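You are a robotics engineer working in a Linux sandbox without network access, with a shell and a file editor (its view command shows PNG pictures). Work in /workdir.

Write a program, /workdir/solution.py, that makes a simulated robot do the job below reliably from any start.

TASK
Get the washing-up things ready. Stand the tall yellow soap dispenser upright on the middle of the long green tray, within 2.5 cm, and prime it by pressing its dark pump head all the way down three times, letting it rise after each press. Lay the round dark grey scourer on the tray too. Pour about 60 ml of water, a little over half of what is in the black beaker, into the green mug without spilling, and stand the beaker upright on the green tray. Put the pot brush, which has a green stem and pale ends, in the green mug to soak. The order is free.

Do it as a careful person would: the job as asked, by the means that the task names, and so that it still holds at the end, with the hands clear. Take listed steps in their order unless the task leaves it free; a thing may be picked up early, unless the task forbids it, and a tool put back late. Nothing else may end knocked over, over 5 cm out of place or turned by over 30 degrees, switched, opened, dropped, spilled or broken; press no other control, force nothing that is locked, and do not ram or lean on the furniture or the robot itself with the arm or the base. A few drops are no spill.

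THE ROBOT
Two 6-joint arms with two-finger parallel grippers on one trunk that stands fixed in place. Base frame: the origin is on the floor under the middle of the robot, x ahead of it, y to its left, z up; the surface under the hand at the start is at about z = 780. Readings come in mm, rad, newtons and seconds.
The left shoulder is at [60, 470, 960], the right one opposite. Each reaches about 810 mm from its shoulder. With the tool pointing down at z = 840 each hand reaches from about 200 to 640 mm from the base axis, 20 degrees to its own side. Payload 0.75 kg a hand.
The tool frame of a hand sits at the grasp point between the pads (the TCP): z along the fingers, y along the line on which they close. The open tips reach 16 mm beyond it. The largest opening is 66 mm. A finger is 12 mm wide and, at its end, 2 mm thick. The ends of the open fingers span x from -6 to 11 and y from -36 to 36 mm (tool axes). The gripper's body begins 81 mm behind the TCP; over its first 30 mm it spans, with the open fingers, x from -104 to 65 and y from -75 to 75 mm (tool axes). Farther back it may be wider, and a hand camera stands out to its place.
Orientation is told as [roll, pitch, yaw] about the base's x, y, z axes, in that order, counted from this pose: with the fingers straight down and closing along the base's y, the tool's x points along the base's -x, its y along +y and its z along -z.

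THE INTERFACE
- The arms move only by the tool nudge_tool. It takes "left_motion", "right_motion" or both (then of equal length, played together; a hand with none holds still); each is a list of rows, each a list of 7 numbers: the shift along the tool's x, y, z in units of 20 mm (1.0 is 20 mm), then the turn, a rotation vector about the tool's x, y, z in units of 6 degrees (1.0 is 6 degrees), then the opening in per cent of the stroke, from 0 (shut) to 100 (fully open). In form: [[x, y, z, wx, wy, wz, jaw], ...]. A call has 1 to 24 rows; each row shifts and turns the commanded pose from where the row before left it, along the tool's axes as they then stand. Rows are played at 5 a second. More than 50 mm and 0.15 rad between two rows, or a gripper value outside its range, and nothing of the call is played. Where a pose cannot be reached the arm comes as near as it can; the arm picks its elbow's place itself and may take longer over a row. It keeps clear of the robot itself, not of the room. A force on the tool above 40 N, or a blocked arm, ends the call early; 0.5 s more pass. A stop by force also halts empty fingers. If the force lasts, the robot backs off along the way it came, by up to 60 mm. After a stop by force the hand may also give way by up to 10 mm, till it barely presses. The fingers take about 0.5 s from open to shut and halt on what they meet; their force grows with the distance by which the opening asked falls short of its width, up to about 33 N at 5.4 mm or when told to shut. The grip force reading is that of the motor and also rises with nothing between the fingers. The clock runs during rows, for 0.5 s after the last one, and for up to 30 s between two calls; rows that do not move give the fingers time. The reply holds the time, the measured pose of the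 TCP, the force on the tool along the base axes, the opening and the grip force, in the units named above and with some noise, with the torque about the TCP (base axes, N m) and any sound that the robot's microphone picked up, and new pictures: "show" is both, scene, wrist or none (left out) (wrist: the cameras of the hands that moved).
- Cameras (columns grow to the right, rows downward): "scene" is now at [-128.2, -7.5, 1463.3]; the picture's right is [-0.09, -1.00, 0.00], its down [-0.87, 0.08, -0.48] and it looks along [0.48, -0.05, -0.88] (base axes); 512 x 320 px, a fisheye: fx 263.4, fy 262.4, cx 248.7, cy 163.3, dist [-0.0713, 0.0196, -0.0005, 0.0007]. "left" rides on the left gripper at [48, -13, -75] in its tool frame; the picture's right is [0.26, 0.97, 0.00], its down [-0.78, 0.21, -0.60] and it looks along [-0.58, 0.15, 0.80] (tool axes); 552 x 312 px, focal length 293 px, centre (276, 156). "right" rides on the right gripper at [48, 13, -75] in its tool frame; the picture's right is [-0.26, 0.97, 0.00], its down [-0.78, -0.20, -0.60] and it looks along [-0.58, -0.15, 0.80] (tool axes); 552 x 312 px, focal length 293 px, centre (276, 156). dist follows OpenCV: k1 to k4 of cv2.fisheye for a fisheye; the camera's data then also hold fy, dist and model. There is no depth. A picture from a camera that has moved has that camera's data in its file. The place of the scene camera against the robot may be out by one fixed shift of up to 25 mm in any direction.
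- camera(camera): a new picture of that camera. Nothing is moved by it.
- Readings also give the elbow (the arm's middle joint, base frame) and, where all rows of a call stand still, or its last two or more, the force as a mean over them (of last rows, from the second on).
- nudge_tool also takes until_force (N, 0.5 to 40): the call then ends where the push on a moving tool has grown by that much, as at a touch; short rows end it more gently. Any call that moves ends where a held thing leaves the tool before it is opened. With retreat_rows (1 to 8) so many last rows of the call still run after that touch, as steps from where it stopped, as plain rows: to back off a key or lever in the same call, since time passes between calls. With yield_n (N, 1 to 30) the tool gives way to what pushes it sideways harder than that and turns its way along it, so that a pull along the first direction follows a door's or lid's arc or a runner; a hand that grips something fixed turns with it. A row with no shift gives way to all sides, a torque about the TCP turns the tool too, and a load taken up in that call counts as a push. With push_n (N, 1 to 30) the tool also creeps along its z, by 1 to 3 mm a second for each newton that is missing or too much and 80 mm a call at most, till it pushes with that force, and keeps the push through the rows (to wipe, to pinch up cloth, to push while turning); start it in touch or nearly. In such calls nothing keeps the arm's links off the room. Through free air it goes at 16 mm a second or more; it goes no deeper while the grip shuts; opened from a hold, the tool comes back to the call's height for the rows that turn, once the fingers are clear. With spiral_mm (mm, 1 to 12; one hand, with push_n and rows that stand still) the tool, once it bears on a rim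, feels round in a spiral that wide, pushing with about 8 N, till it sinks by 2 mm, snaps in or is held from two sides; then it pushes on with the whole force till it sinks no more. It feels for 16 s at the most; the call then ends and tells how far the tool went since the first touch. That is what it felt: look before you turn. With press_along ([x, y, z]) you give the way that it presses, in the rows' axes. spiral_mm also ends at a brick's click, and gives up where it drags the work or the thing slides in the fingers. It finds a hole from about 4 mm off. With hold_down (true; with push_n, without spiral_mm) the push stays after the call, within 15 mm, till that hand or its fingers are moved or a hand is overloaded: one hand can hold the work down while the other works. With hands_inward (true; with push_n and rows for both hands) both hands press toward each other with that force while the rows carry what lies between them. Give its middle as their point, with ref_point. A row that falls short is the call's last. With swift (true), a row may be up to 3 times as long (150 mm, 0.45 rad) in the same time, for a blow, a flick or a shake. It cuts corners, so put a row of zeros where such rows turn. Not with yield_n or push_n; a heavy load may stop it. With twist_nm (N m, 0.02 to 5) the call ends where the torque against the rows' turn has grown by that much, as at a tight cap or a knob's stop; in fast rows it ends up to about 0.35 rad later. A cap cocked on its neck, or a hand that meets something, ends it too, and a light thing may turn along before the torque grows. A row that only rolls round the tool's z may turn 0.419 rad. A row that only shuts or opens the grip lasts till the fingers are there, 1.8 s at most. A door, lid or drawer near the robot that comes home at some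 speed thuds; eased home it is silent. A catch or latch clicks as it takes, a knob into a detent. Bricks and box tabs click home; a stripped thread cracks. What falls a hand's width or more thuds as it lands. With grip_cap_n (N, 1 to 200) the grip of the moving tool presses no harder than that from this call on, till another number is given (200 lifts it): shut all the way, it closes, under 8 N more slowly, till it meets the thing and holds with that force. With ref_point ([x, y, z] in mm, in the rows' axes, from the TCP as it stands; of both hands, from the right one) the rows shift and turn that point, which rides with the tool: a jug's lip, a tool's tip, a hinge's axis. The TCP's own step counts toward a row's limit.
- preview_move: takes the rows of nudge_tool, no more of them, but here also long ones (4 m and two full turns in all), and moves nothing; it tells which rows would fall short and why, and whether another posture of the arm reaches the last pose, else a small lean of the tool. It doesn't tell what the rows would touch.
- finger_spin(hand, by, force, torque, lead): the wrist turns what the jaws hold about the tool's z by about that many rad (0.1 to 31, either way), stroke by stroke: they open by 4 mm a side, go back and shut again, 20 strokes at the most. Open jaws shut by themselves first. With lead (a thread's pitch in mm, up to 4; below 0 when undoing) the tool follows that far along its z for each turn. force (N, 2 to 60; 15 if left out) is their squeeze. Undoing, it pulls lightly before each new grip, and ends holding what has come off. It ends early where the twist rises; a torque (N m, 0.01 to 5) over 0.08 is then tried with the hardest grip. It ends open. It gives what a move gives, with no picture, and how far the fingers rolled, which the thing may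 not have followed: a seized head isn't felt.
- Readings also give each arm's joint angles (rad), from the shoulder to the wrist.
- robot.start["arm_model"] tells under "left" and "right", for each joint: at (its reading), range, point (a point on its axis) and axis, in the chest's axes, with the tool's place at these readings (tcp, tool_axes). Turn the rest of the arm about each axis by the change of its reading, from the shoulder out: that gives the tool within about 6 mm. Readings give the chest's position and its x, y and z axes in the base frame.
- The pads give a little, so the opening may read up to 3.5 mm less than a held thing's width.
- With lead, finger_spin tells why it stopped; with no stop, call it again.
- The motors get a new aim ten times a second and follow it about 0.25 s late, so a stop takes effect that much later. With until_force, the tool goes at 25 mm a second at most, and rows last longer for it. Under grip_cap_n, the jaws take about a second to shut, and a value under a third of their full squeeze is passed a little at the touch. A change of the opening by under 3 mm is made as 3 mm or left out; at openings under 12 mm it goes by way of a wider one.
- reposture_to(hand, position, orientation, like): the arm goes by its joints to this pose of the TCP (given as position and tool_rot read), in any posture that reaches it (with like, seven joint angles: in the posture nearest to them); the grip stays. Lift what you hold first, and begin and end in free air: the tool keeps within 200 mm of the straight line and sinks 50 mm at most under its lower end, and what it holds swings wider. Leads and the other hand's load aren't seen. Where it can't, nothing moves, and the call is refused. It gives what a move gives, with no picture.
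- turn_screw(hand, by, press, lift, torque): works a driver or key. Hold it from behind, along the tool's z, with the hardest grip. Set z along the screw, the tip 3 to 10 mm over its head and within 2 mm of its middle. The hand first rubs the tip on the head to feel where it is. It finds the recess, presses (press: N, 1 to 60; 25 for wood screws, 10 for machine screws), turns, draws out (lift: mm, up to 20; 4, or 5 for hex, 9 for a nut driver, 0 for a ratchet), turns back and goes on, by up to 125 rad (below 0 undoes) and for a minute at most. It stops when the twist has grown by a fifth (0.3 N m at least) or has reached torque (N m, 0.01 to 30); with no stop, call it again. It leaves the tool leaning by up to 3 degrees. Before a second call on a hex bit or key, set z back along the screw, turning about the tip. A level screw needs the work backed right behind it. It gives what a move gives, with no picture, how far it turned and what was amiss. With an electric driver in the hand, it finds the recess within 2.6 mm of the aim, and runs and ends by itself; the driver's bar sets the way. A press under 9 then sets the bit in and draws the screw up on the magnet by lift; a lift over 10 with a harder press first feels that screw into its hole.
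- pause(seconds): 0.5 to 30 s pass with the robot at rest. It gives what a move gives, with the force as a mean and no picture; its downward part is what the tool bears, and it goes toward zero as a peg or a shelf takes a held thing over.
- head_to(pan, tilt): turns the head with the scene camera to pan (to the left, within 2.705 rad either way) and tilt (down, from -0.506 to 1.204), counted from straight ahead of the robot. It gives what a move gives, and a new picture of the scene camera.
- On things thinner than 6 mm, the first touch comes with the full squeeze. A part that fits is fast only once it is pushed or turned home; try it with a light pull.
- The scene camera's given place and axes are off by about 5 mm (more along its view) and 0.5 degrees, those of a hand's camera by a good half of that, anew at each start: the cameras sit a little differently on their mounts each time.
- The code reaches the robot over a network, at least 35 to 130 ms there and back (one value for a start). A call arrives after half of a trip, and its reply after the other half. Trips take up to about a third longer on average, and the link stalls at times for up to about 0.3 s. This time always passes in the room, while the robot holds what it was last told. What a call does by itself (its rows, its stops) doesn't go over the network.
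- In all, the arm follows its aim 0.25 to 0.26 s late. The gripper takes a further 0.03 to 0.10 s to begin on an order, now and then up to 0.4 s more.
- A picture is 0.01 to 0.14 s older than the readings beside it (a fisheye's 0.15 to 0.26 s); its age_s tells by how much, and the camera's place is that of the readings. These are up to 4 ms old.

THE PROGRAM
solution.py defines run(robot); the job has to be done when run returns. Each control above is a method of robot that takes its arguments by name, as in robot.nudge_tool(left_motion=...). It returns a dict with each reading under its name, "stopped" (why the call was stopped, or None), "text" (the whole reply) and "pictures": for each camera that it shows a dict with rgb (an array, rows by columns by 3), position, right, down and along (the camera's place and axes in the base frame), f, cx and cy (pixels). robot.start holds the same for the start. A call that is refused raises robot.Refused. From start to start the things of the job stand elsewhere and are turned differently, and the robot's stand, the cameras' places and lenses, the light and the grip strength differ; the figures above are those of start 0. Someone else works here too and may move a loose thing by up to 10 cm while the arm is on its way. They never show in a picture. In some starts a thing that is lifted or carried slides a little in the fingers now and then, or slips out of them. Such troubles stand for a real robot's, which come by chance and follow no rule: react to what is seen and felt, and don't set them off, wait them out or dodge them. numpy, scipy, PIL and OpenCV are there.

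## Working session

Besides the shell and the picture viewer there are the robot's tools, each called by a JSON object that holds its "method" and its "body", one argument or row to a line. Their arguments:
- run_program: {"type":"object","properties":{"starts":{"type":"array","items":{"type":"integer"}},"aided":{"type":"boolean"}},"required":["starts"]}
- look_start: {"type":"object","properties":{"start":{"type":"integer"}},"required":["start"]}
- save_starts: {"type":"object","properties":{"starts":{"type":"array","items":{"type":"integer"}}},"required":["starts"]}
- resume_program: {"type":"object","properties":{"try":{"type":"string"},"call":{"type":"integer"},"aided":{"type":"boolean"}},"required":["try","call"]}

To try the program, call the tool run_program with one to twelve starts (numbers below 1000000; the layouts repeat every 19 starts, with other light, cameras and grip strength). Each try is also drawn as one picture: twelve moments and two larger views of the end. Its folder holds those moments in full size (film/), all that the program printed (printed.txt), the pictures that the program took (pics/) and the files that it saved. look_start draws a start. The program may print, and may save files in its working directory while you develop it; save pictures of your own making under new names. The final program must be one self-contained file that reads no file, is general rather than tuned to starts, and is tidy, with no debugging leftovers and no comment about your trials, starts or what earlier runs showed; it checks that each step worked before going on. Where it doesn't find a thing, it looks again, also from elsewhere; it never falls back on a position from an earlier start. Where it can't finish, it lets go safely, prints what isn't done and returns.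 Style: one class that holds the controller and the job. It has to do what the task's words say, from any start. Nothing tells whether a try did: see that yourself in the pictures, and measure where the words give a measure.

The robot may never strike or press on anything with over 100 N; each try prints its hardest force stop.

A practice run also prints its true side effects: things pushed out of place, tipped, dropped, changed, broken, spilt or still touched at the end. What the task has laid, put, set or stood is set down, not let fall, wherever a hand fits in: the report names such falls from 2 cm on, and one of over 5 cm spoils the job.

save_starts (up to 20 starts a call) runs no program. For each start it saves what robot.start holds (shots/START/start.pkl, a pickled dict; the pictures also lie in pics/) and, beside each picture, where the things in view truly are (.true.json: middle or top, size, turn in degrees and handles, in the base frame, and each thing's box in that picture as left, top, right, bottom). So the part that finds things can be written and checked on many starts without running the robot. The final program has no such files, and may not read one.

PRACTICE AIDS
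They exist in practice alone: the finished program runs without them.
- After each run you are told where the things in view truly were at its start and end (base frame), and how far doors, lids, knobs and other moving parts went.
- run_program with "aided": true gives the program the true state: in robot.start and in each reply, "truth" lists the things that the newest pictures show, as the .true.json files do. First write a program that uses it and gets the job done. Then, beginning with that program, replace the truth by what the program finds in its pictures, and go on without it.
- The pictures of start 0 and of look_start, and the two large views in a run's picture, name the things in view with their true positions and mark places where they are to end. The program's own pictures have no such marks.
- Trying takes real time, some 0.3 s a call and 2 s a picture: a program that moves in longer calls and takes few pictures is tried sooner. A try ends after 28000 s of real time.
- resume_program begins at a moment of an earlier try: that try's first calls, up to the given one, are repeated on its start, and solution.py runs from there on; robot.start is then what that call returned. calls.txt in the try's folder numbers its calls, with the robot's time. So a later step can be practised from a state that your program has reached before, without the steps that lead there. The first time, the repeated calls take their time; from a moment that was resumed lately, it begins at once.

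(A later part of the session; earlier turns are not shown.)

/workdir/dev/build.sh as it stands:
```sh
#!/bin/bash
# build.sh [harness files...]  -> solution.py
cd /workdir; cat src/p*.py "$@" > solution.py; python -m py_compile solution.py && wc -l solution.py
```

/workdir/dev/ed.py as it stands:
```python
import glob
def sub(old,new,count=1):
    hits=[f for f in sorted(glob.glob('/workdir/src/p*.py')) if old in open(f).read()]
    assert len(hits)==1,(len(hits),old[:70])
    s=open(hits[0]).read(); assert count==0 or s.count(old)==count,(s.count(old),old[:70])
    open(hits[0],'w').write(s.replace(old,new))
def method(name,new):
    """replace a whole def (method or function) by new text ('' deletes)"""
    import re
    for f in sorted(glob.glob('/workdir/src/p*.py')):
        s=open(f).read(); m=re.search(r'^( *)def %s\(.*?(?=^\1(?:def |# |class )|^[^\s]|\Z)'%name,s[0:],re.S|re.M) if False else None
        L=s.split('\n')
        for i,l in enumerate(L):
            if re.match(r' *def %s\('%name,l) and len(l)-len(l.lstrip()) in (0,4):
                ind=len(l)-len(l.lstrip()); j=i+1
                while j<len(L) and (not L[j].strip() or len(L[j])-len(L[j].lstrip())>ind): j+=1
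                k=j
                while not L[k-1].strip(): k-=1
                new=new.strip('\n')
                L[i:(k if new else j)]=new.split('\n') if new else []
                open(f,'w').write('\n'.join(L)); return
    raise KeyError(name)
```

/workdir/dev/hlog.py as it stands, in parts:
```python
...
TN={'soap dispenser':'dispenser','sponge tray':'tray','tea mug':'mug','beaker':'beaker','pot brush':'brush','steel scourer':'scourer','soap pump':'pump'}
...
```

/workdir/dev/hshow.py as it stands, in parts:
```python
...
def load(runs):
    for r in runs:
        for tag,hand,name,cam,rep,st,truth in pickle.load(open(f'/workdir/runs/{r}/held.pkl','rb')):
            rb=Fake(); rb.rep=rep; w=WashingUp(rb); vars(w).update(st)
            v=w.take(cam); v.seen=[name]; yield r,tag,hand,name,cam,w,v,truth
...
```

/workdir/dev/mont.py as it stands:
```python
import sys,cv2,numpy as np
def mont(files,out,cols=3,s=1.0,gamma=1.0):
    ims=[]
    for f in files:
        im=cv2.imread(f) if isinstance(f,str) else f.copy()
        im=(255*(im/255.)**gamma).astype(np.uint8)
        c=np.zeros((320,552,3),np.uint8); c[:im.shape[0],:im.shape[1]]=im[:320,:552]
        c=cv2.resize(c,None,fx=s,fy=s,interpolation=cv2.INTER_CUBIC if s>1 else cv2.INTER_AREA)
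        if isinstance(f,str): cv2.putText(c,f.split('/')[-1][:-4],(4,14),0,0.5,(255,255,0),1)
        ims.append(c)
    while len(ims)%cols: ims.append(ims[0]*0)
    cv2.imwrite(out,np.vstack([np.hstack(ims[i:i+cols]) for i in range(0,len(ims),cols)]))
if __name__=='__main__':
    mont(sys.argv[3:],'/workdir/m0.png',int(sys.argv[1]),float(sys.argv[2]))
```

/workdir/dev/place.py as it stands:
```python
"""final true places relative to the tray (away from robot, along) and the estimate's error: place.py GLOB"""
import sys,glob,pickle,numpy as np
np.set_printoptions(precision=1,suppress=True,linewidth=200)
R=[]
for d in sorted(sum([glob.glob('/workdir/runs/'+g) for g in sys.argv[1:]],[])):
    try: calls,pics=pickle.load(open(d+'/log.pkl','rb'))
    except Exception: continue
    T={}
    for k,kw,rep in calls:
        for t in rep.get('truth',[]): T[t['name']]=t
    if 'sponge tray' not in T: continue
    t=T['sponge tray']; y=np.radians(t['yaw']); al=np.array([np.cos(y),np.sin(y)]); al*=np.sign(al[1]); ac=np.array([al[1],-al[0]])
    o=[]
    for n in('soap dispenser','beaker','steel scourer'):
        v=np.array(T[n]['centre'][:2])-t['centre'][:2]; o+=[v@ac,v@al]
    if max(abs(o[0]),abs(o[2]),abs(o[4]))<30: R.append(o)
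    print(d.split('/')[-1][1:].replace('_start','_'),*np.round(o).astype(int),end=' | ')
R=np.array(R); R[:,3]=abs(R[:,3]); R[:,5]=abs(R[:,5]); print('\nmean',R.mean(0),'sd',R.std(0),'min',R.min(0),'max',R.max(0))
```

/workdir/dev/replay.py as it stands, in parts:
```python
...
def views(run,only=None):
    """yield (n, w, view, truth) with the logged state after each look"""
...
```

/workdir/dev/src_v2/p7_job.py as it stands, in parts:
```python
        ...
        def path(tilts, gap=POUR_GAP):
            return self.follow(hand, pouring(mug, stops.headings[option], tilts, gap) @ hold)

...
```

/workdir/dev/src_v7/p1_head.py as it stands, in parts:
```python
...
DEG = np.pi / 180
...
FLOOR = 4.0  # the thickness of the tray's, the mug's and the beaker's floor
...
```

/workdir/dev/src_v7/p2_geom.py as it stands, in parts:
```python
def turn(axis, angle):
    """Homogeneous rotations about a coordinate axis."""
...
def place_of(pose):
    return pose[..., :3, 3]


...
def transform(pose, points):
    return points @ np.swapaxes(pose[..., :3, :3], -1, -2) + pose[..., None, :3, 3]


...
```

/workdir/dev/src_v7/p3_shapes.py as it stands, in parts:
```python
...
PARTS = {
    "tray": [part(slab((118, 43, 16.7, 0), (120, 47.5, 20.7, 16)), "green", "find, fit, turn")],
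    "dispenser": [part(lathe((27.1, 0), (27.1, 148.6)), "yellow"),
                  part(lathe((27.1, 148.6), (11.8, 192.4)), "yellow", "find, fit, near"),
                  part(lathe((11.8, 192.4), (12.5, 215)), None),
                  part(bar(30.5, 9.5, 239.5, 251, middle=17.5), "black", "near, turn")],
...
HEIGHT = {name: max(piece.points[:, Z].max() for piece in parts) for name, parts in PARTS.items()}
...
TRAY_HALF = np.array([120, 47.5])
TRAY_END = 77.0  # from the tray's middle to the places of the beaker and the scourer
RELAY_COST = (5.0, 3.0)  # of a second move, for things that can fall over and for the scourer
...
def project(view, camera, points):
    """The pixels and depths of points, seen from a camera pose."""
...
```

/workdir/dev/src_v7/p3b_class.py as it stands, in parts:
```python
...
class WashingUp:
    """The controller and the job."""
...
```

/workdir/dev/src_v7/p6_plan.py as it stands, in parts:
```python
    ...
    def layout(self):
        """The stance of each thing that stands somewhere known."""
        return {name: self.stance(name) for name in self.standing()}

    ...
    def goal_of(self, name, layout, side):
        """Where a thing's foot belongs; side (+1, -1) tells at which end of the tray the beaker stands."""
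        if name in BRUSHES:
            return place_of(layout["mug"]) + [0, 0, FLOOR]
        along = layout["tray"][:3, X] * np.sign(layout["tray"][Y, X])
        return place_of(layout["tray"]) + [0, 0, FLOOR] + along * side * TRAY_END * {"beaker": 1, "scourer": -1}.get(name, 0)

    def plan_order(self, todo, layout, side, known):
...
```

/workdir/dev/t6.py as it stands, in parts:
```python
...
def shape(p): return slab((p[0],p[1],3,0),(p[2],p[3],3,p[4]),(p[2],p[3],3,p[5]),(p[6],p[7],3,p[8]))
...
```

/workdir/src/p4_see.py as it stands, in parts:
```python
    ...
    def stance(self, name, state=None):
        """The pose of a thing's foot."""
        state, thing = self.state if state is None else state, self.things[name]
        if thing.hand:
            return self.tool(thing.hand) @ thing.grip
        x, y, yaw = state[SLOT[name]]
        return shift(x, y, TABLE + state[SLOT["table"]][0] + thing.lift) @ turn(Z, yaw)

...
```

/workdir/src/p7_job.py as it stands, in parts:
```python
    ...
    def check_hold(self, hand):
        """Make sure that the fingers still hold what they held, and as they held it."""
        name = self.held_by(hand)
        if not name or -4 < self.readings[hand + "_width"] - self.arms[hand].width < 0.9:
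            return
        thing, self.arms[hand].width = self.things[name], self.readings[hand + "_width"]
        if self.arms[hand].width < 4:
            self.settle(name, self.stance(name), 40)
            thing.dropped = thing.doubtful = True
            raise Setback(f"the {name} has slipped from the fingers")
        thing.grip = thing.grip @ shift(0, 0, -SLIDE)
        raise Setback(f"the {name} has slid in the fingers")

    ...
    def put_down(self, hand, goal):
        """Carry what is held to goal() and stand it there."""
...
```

```bash
cd /workdir; cat > dev/place2.py <<'EOF'
"""offset of the set-down thing from its goal, in the frame of the tool's azimuth (forward, outward side)"""
import sys,glob,pickle,numpy as np,re
sys.path.insert(0,'/workdir/dev'); from replay import *
R={}
for d in sorted(sum([glob.glob('/workdir/runs/'+g) for g in sys.argv[1:]],[])):
    try: calls,pics=pickle.load(open(d+'/log.pkl','rb'))
    except Exception: continue
    name=None; ev=[]
    for l in open(d+'/log.txt'):
        p=l.split()
        if len(p)<3: continue
        if p[1]=='PICK_UP': name=p[2]
        if p[1]=='LET_GO' and name: ev.append((int(p[0]),p[2],name)); name=None
    for n,h,name in ev:
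        if name not in('dispenser','beaker','scourer'): continue
        T={}
        nxt=[x for x in pics if x[0]>n][0]
        for k,kw,rep in calls[:nxt[0]]:
            for t in rep.get('truth',[]): T[TN.get(t['name'])]=t
        rep=calls[n-1][2]; r,p,y=rep[h+'_tool_rot']; M=(turn(Z,y)@turn(Y,p)@turn(X,r)@turn(Y,np.pi)); az=np.arctan2(-M[0,1],M[1,1])
        t=T['tray']; y=np.radians(t['yaw']); al=np.array([np.cos(y),np.sin(y)]); v=np.array(T[name]['centre'][:2])-t['centre'][:2]
        if name!='dispenser': v=v-al*77*np.sign(v@al)
        if np.linalg.norm(v)>25: continue
        f=np.array([np.cos(az),np.sin(az)]); R.setdefault((name,h),[]).append([v@f,v@[-f[1],f[0]],*v,az/DEG])
for k,v in R.items(): print(k,len(v),'mean',np.mean(v,0),'sd',np.std(v,0))
EOF
python3 dev/place2.py '05[45]_*' '066_*' '067_*' '068_*' '069_*'
```

```text
('scourer', 'right') 54 mean [ 3.15  4.4  -1.56  5.17 51.5 ] sd [ 2.67  2.59  3.04  2.16 12.6 ]
('dispenser', 'left') 55 mean [ -0.71  -4.03  -3.47  -2.24 -44.67] sd [ 2.73  3.72  3.8   2.55 16.73]
('beaker', 'left') 50 mean [  1.8   -1.37  -0.41  -2.01 -48.2 ] sd [ 2.78  3.12  3.23  2.82 29.13]
('beaker', 'right') 9 mean [ 0.89  0.59  0.97  0.73 34.06] sd [ 3.    2.73  2.82  2.86 16.43]
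('dispenser', 'right') 3 mean [-0.45  0.24 -1.33 -0.33 36.39] sd [ 1.17  4.9   1.89  4.5  11.51]
('scourer', 'left') 4 mean [ -2.67   1.01  -1.37   2.41 -38.83] sd [ 0.99  0.95  1.    1.17 13.81]
```

```bash
cd /workdir; cat dev/hres.py dev/res.json; ls runs/067_start61/st; sed -n '/PICK_UP dispenser/,$p' runs/067_start61/log.txt | head -60 | cut -c1-210
```

```text
import json
def run(robot):
    cfg=json.load(open('/workdir/dev/res.json')); w=restore(robot,cfg['state'])
    try:
        try: exec(cfg.get('code',''),globals(),dict(w=w))
        except Setback as e: print('setback',e)
        if cfg.get('run',True): w.run()
    except Exception: LOG(traceback.format_exc()); print(traceback.format_exc()[-600:])
    finally: finish(w)
{"state":"/workdir/runs/055_start35/st/12_take_stock.pkl","code":"fall_test(w,[-40,180,100,10,-90,40])","run":true}
105_take_stock.pkl
111_take_stock.pkl
117_take_stock.pkl
123_take_stock.pkl
129_take_stock.pkl
12_take_stock.pkl
134_pick_up.pkl
144_put_down.pkl
164_take_stock.pkl
172_take_stock.pkl
17_pick_up.pkl
180_take_stock.pkl
185_pick_up.pkl
195_put_down.pkl
217_take_stock.pkl
226_take_stock.pkl
234_take_stock.pkl
242_take_stock.pkl
251_take_stock.pkl
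256_pick_up.pkl
267_put_down.pkl
28_put_down.pkl
295_take_stock.pkl
31_put_down.pkl
337_take_stock.pkl
54_take_stock.pkl
65_pick_up.pkl
77_put_down.pkl
99_take_stock.pkl
 17 PICK_UP dispenser left cost 0.0 dip 3
 19  glide l 3 at [489. 369. 987.] miss [-0.5  1.6  1.3] q [  -6.   10.  136.  124.   67. -160.] w 66.1
 20 look scene tra 0.98/0.8 dis 0.82/0.9 mug 0.76/0.9 bea 0.68/1.0 bru 0.90/1.0 sco 0.94/1.0  | 
 21 look left   | 
 22  glide l 3 at [513. 349. 983.] miss [-0.2 -0.2 -0.2] q [  -1.   14.  131.  128.   64. -160.] w 66.1
 23 look left dis 0.55/0.2  | 
 24  glide l 3 at [541. 326. 982.] miss [ 0.7 -0.7  0.4] q [   3.   17.  125.  131.   61. -160.] w 66.1
 25  jaw l 0 22.0
 26  glide l 3 at [ 541.  325. 1009.] miss [-0.9 -0.5 -8.4] q [   3.   13.  124.  129.   56. -155.] w 22.0
 27 look scene tra 0.97/0.8 mug 0.76/0.9 bea 0.69/1.0 bru 0.90/1.0 sco 0.94/1.0  | dis[0.7 2.5]
 28   grip dispenser ['scene'] centre err [ 1.4  2.6 -1.9] -> [ 1.4  2.6 -1.9] true tilt 1 est 1
 28 PUT_DOWN left
 29   TRUE dispenser in hand [ -5.7   3.8 -26. ] tilt 5.1 w 4.9 z -5.5
 29 SETBACK in put_down the dispenser has slid in the fingers
 29 SETBACK in bring the dispenser has slid in the fingers
 30   TRUE dispenser in hand [ 0.4 -0.7 25. ] tilt 5.1 w None z -5.5
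 30 look scene tra 0.96/0.7 mug 0.75/0.9 bea 0.70/1.0 bru 0.90/1.0 sco 0.91/1.0  | dis[3.8 1.7]
 31   grip dispenser ['scene'] centre err [ 5.8 -1.   1.6] -> [ 5.8 -1.   1.6] true tilt 7 est 2
 31 PUT_DOWN left
 33  glide l 2 at [ 636.   49. 1064.] miss [-1.3 -1.1 -5.2] q [  25.   49.   47.   89.   50. -102.] w 4.9
 33 CONFIRM left
 34 look scene tra 0.87/0.7 mug 0.77/0.9 bea 0.68/1.0 bru 0.91/1.0 sco 0.93/1.0  | dis[ 3.  -2.7]
 35  glide r 1 at [516. -77. 965.] miss [-0.4 -1.3 -0.4] q [ 40.  41.  47.   8.  74. -19.] w 66.1
 36 look right tra 0.86/0.8 mug!0.36/0.2  | dis[ 3.6 -2.4]
 37  glide r 1 at [ 289. -470. 1181.] miss [-0.9 -0.3  0.9] q [  1. -21.  87.   1. 112.  -0.] w 66.1
 38 look scene tra 0.90/0.7 mug 0.76/0.9 bea 0.65/1.0 bru 0.86/1.0 sco 0.94/1.0  | dis[ 4.6 -1.9]
 39   grip dispenser ['scene', 'right'] CHANGED foot [-2.9  9.1 -3.1] [-2.7 -1.5 -0. ] centre err [ 4.7 -2.6  1.3] -> [ 3.5  1.  -2.1] true tilt 5 est 3
 40  glide l 2 at [ 636.   53. 1040.] miss [ 0.2  0.  -3.2] q [  24.   51.   51.   98.   51. -112.] w 4.9
 40 LOWER left
 50  sink [7.2, 3.6, 4.0, 4.6, 4.3, 2.2, 0.1, 0.1, 0.1] drift [  0.7   1.8 -27. ] z 1.7 F [0.6, -0.1, 0.8]
 50 LET_GO left
 51  jaw l 66.0 65.7
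 52   TRUE dispenser loose [-17.  36.   0.] tilt 10.0 w None z -11.5
 52   TRUE tray loose [-8.  6.  0.] tilt 0.0 w None z 0.0
 52  glide l 6 at [ 616.  117. 1010.] miss [-0.6 -0.6 -1.2] q [  19.   43.   72.  106.   60. -127.] w 65.7
 53   TRUE dispenser loose [-139.  111.   -6.] tilt 0.0 w None z -17.5
 53   TRUE tray loose [-76.  35.   0.] tilt 0.0 w None z 0.0
 54  glide l 1 at [ 290.  470. 1177.] miss [-0.2 -0.2 -3.1] q [  0. -20.  87.  -2. 115.  -7.] w 65.7
 54 TAKE_STOCK
 55 look scene tra 0.85/0.6 dis!-0.02/1.0 mug 0.74/0.8 bea 0.67/1.0 bru 0.85/1.0 sco 0.94/1.0  | tra[ -0.5 -15.5] dis[ 172.  -144.9] MOVED ['tray [-84.2  25.3   0. ]']
 55 SEEK dispenser
 56  glide l 1 at [ 480.  129. 1080.] miss [-2.8 -0.1 -0.4] q [40. 27. 50. -3. 87. -3.] w 65.7
 57 look left tra 0.91/0.4 dis!-0.00/1.0 bru 0.49/0.4 sco 0.92/0.4  | tra[-1.1 -6.6] dis[ 171.4 -144.5]
 58  glide l 1 at [ 291.  468. 1180.] miss [ 1.3 -2.3 -0. ] q [  0. -20.  87.  -1. 115.  -7.] w 65.7
 59  glide r 1 at [ 330. -140. 1094.] miss [ 0.5  0.5 -0.3] q [ 51.  12.  67.   2.  97. -15.] w 66.1
 60 look right tra 0.82/0.6 mug 0.57/0.7 bea 0.63/0.7 bru 0.84/0.8 sco 0.98/0.6 dis 0.82/1.0  | tra[-0.  -4.5] dis[3.2 3.5] MOVED ['dispenser [-168.2  147.9   -4.7]']
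 61  glide r 1 at [ 290. -469. 1179.] miss [-0.1  1.  -0.8] q [  1. -21.  88.   1. 112.  -0.] w 66.1
 61 BRING dispenser left cost 0.2 dip 9
 62  glide l 1 at [ 421.  111. 1048.] miss [-0.2  1.2 -1. ] q [ 45.  32.  45.  -3. 103.  16.] w 65.7
 63 look left tra 0.90/0.6 mug 0.53/0.4 dis 0.68/0.8  | tra[-0.7 -4.7]
 63 EXAMINE left dispenser
 64  glide l 2 at [ 383.  227. 1064.] miss [-1.4 -0.7  1.1] q [37.  8. 79. -2. 94. -3.] w 65.7
 65 look left tra 0.97/0.4 bea 0.58/0.4 dis 0.66/1.0  | 
 65 PICK_UP dispenser left cost 0.1 dip 9
 67  glide l 2 at [434. 250. 989.] miss [ 0.9 -0.2 -1.9] q [  11.    5.  136.  118.   59. -153.] w 65.7
 68 look scene tra 0.97/0.5 mug 0.75/0.8 bea 0.68/1.0 bru 0.92/1.0 sco 0.96/1.0 dis 0.88/1.0  | 
 69 look left   | 
 70  glide l 3 at [452. 225. 992.] miss [ 4.3 -1.9  5.2] q [  15.    9.  131.  122.   57. -154.] w 65.7
 71  glide l 1 at [446. 227. 987.] miss [-1.1  0.3  0.4] q [  15.    8.  132.  122.   57. -154.] w 65.7
 72 look left   | 
```

```bash
cd /workdir; grep -h " jaw . 0 " runs/06[6-9]*/log.txt | awk '{print $5}' | sort -n | head -45 | tr '\n' ' '; cat > dev/res.json <<'EOF'
{"state":"/workdir/runs/067_start61/st/31_put_down.pkl","code":"w.task='dispenser'; w.put_down('left', lambda w=w: w.goal_of('dispenser', w.layout(), 1))","run":true}
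EOF
dev/build.sh dev/hlog.py dev/hres.py
```

```text
0.0 0.0 0.0 0.0 0.0 0.0 0.0 0.0 0.0 0.0 0.0 0.0 0.0 0.0 0.0 0.0 0.0 0.0 0.0 0.0 0.0 0.0 0.0 0.0 0.0 0.0 0.0 0.0 0.0 0.0 0.0 0.0 0.0 0.0 0.0 0.0 0.0 0.0 0.0 0.0 0.0 11.7 11.8 11.9 11.9 1791 solution.py
```

{"method": "resume_program", "body": {
  "try": "067_start61",
  "call": 31,
  "aided": true
}}

```text
start 61: the program ran to its end; ended at 342 s after 198 calls; force stops 0; side effects: none; picture: runs/070_start61/film.png
truly, at the start (base frame, mm): soap dispenser middle [534.0, 330.0, 887.0], turned -63.0 degrees; sponge tray middle [635.0, 58.0, 788.0], turned 76.0 degrees; soap pump middle [518.0, 322.0, 1024.0], slid to -0.0 (shut 0.0, open 14.0); steel scourer middle [533.0, -248.0, 793.0], turned -135.0 degrees; beaker middle [376.0, 106.0, 823.0], turned -91.0 degrees; tea mug middle [449.0, -15.0, 828.0], turned -159.0 degrees; pot brush middle [459.0, -135.0, 839.0], turned 164.0 degrees; floor fan vanes middle [12.0, -736.0, 990.0], turned to 0.0 degrees (shut 0.0, open 180.0)
truly, at the end (base frame, mm): soap dispenser middle [627.0, 60.0, 891.0], turned -46.0 degrees; sponge tray middle [635.0, 58.0, 788.0], turned 76.0 degrees; soap pump middle [614.0, 48.0, 1028.0], slid to -0.0 (shut 0.0, open 14.0); steel scourer middle [617.0, -12.0, 797.0], turned -133.0 degrees; beaker middle [655.0, 130.0, 827.0], turned -48.0 degrees; tea mug middle [449.0, -15.0, 828.0], turned -159.0 degrees; pot brush middle [465.0, -7.0, 843.0], turned -154.0 degrees; water jug middle [400.0, 510.0, 845.0], turned -90.0 degrees; floor fan vanes middle [12.0, -736.0, 990.0], turned to 0.0 degrees (shut 0.0, open 180.0)
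truly, parts that move: soap pump slides from 0 (shut) to 14 (open) mm: -0 at the start, -0 to 14 on the way, -0 at the end; floor fan vanes turns from 0 (shut) to 180 (open) degrees: 0 at the start, 0 to 0 on the way, 0 at the end; cartridge lock lever slides from 0 (shut) to 28 (open) mm: 27.7 at the start, 27.7 to 27.7 on the way, 27.7 at the end; table stove knob turns from 0 (shut) to 150 (open) degrees: 0 at the start, 0 to 0 on the way, 0 at the end; rice cooker cook key slides from 0 (shut) to 2 (open) mm: -0 at the start, -0 to -0 on the way, -0 at the end; cartridge cover turns from 0 (shut) to 115 (open) degrees: -0 at the start, -0 to -0 on the way, -0 at the end; rice cooker lid turns from 0 (shut) to 100 (open) degrees: -0 at the start, -0 to -0 on the way, -0 at the end; sesame mill crank turns from 0 (shut) to 360 (open) degrees: -0 at the start, -0 to -0 on the way, -0 at the end
All is done.
regrip:dis@8:10 beaL beaker 111.3ml mug 63.9ml bruR scoR calls 198 t 342 cpu 25
```

```bash
cd /workdir; cat > /tmp/e2.py <<'EOF'
exec(open('/workdir/dev/ed.py').read())
sub("if self.arms[hand].width < 4:","if self.arms[hand].width < 2:")
EOF
python3 /tmp/e2.py; dev/build.sh dev/hlog.py
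cat > dev/bias.py <<'EOF'
"""error of the estimates at the dispenser's hover (true base frame and relative)"""
import sys,glob,pickle,numpy as np,re
sys.path.insert(0,'/workdir/dev'); from replay import *
R={}
for d in sorted(sum([glob.glob('/workdir/runs/'+g) for g in sys.argv[1:]],[])):
    calls,pics=pickle.load(open(d+'/log.pkl','rb')); T={}; i=0; last={}
    rb=type('R',(),{})(); rb.start=pics[0][3]; w=WashingUp(rb)
    for n,cam,rep,rd,st,P,th in pics:
        while i<n:
            for t in calls[i][2].get('truth',[]): T[TN.get(t['name'])]=t
            i+=1
        w.readings=rd; w.state=st; w.things={k:SimpleNamespace(**t) for k,t in th.items()}
        held=[k for k,t in th.items() if t['hand']]
        if held and held[0] in T and 'brush' in th:
            E={}
            for k in th:
                H={'dispenser':215}.get(k,HEIGHT[k]); c=np.array(T[k]['centre'][:2],float); y=T[k]['yaw']*DEG; c-=15*np.array([np.cos(y),np.sin(y)])*(k=='mug')
                E[k]=transform(w.stance(k),np.array([[0,0,H/2]]))[0,:2]-c
            last[held[0]]=np.r_[E['tray'],E[held[0]],E['mug'],E[held[0]]-E['tray'],E[held[0]]-E['mug']]
    for k,v in last.items():
        if np.abs(v).max()<30: R.setdefault(k,[]).append(v)
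print('tray, held, mug, held-tray, held-mug')
for k,v in R.items(): print(k,len(v),'mean',np.mean(v,0).round(1),'sd',np.std(v,0).round(1))
EOF
python3 dev/bias.py '066_*' '067_*' '068_*' '069_*'
```

```text
1781 solution.py
tray, held, mug, held-tray, held-mug
scourer 40 mean [-5.5  0.6 -3.  -1.9 -3.2  0.3  2.6 -2.5  0.3 -2.3] sd [3.2 3.3 3.1 3.6 2.7 2.3 1.8 1.6 1.7 2.1]
dispenser 40 mean [-6.2 -0.6 -2.4  0.9 -3.1 -0.1  3.8  1.5  0.7  1. ] sd [3.3 3.9 3.2 4.6 2.9 2.6 1.7 1.9 1.6 2.7]
beaker 39 mean [-5.3  0.1 -1.9  0.2 -2.1  0.   3.4  0.1  0.1  0.2] sd [3.1 3.8 3.4 4.6 2.7 2.4 1.8 1.9 1.6 2.9]
brush 40 mean [-5.6 -0.4 -2.8 -0.5 -3.   0.   2.8 -0.1  0.2 -0.6] sd [3.1 4.  4.8 3.1 2.9 2.5 3.7 3.4 3.2 2.1]
```

```bash
cd /workdir; cat > dev/trayfit.py <<'EOF'
import sys; sys.path.insert(0,'/workdir/dev'); from replay import *
from mont import mont
ims=[]
for run,n in [('069_start107',14),('069_start104',14),('069_start108',15),('069_start100',13)]:
    ns=[int(l.split()[0]) for l in open(f'/workdir/runs/{run}/log.txt') if ' look ' in l and 'scene' not in l and 'tra 0.9' in l and '/1.0' in l.split('tra')[1][:10] or ' look ' in l and 'scene' not in l and 'tra 0.9' in l and '/0.9' in l.split('tra')[1][:10] or ' look ' in l and 'scene' not in l and 'tra 0.9' in l and '/0.8' in l.split('tra')[1][:10]][-1:]
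    for n,w,v,T in views(run,ns):
        cam=v.eye; im=np.uint8(255*(v.rgb[...,::-1]/255)**.7); s=4; big=cv2.resize(im,None,fx=s,fy=s,interpolation=cv2.INTER_CUBIC)
        u,d=project(v,cam,transform(w.stance('tray'),PARTS['tray'][0].points))
        for ring,c in((u[:20],(0,0,255)),(u[20:],(255,255,0))):
            h=cv2.convexHull(np.int32((ring+.5)*s)); cv2.polylines(big,[h],True,c,1)
        c=((u.mean(0)+.5)*s).astype(int); x0,y0=np.clip(c-[500,200],0,[big.shape[1]-1000,big.shape[0]-400]); ims.append(big[y0:y0+400,x0:x0+1000]); print(run,n)
mont(ims,'/workdir/m0.png',2,.8)
EOF
python3 dev/trayfit.py
```

```text
069_start107 97
069_start104 52
069_start108 68
069_start100 50
```

View /workdir/m0.png

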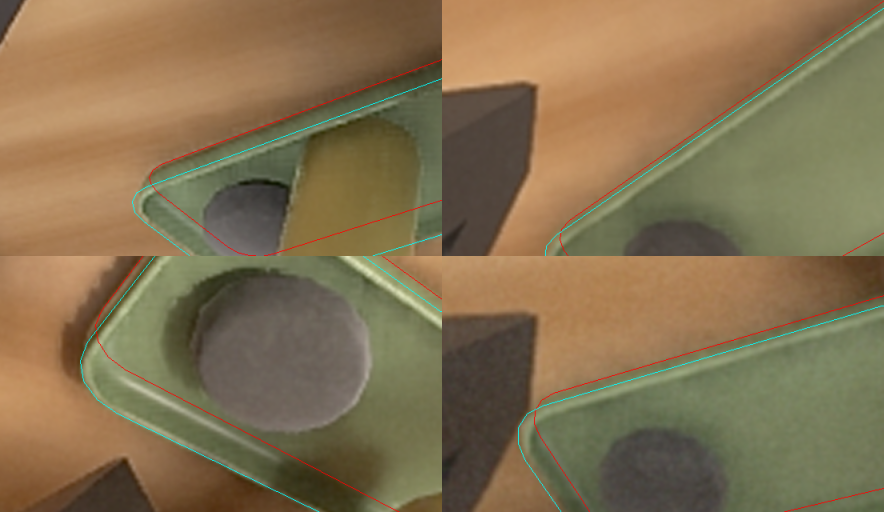

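```bash
cd /workdir; cat > /tmp/e2.py <<'EOF'
exec(open('/workdir/dev/ed.py').read())
sub('''        along = layout["tray"][:3, X] * np.sign(layout["tray"][Y, X])
        return place_of(layout["tray"]) + [0, 0, FLOOR] + along * side * TRAY_END * {"beaker": 1, "scourer": -1}.get(name, 0)
''','''        end = side * TRAY_END * np.sign(layout["tray"][Y, X]) * layout["tray"][:3, X]
        return place_of(layout["tray"]) + [TRAY_BIAS, 0, FLOOR] + end * {"beaker": 1, "scourer": -1}.get(name, 0)
''')
sub('''TRAY_END = 77.0''','''TRAY_BIAS = 2.5  # how much too near the robot the tray's outline is fitted
TRAY_END = 77.0''')
EOF
python3 /tmp/e2.py; dev/build.sh dev/hlog.py
```

```text
1782 solution.py
```

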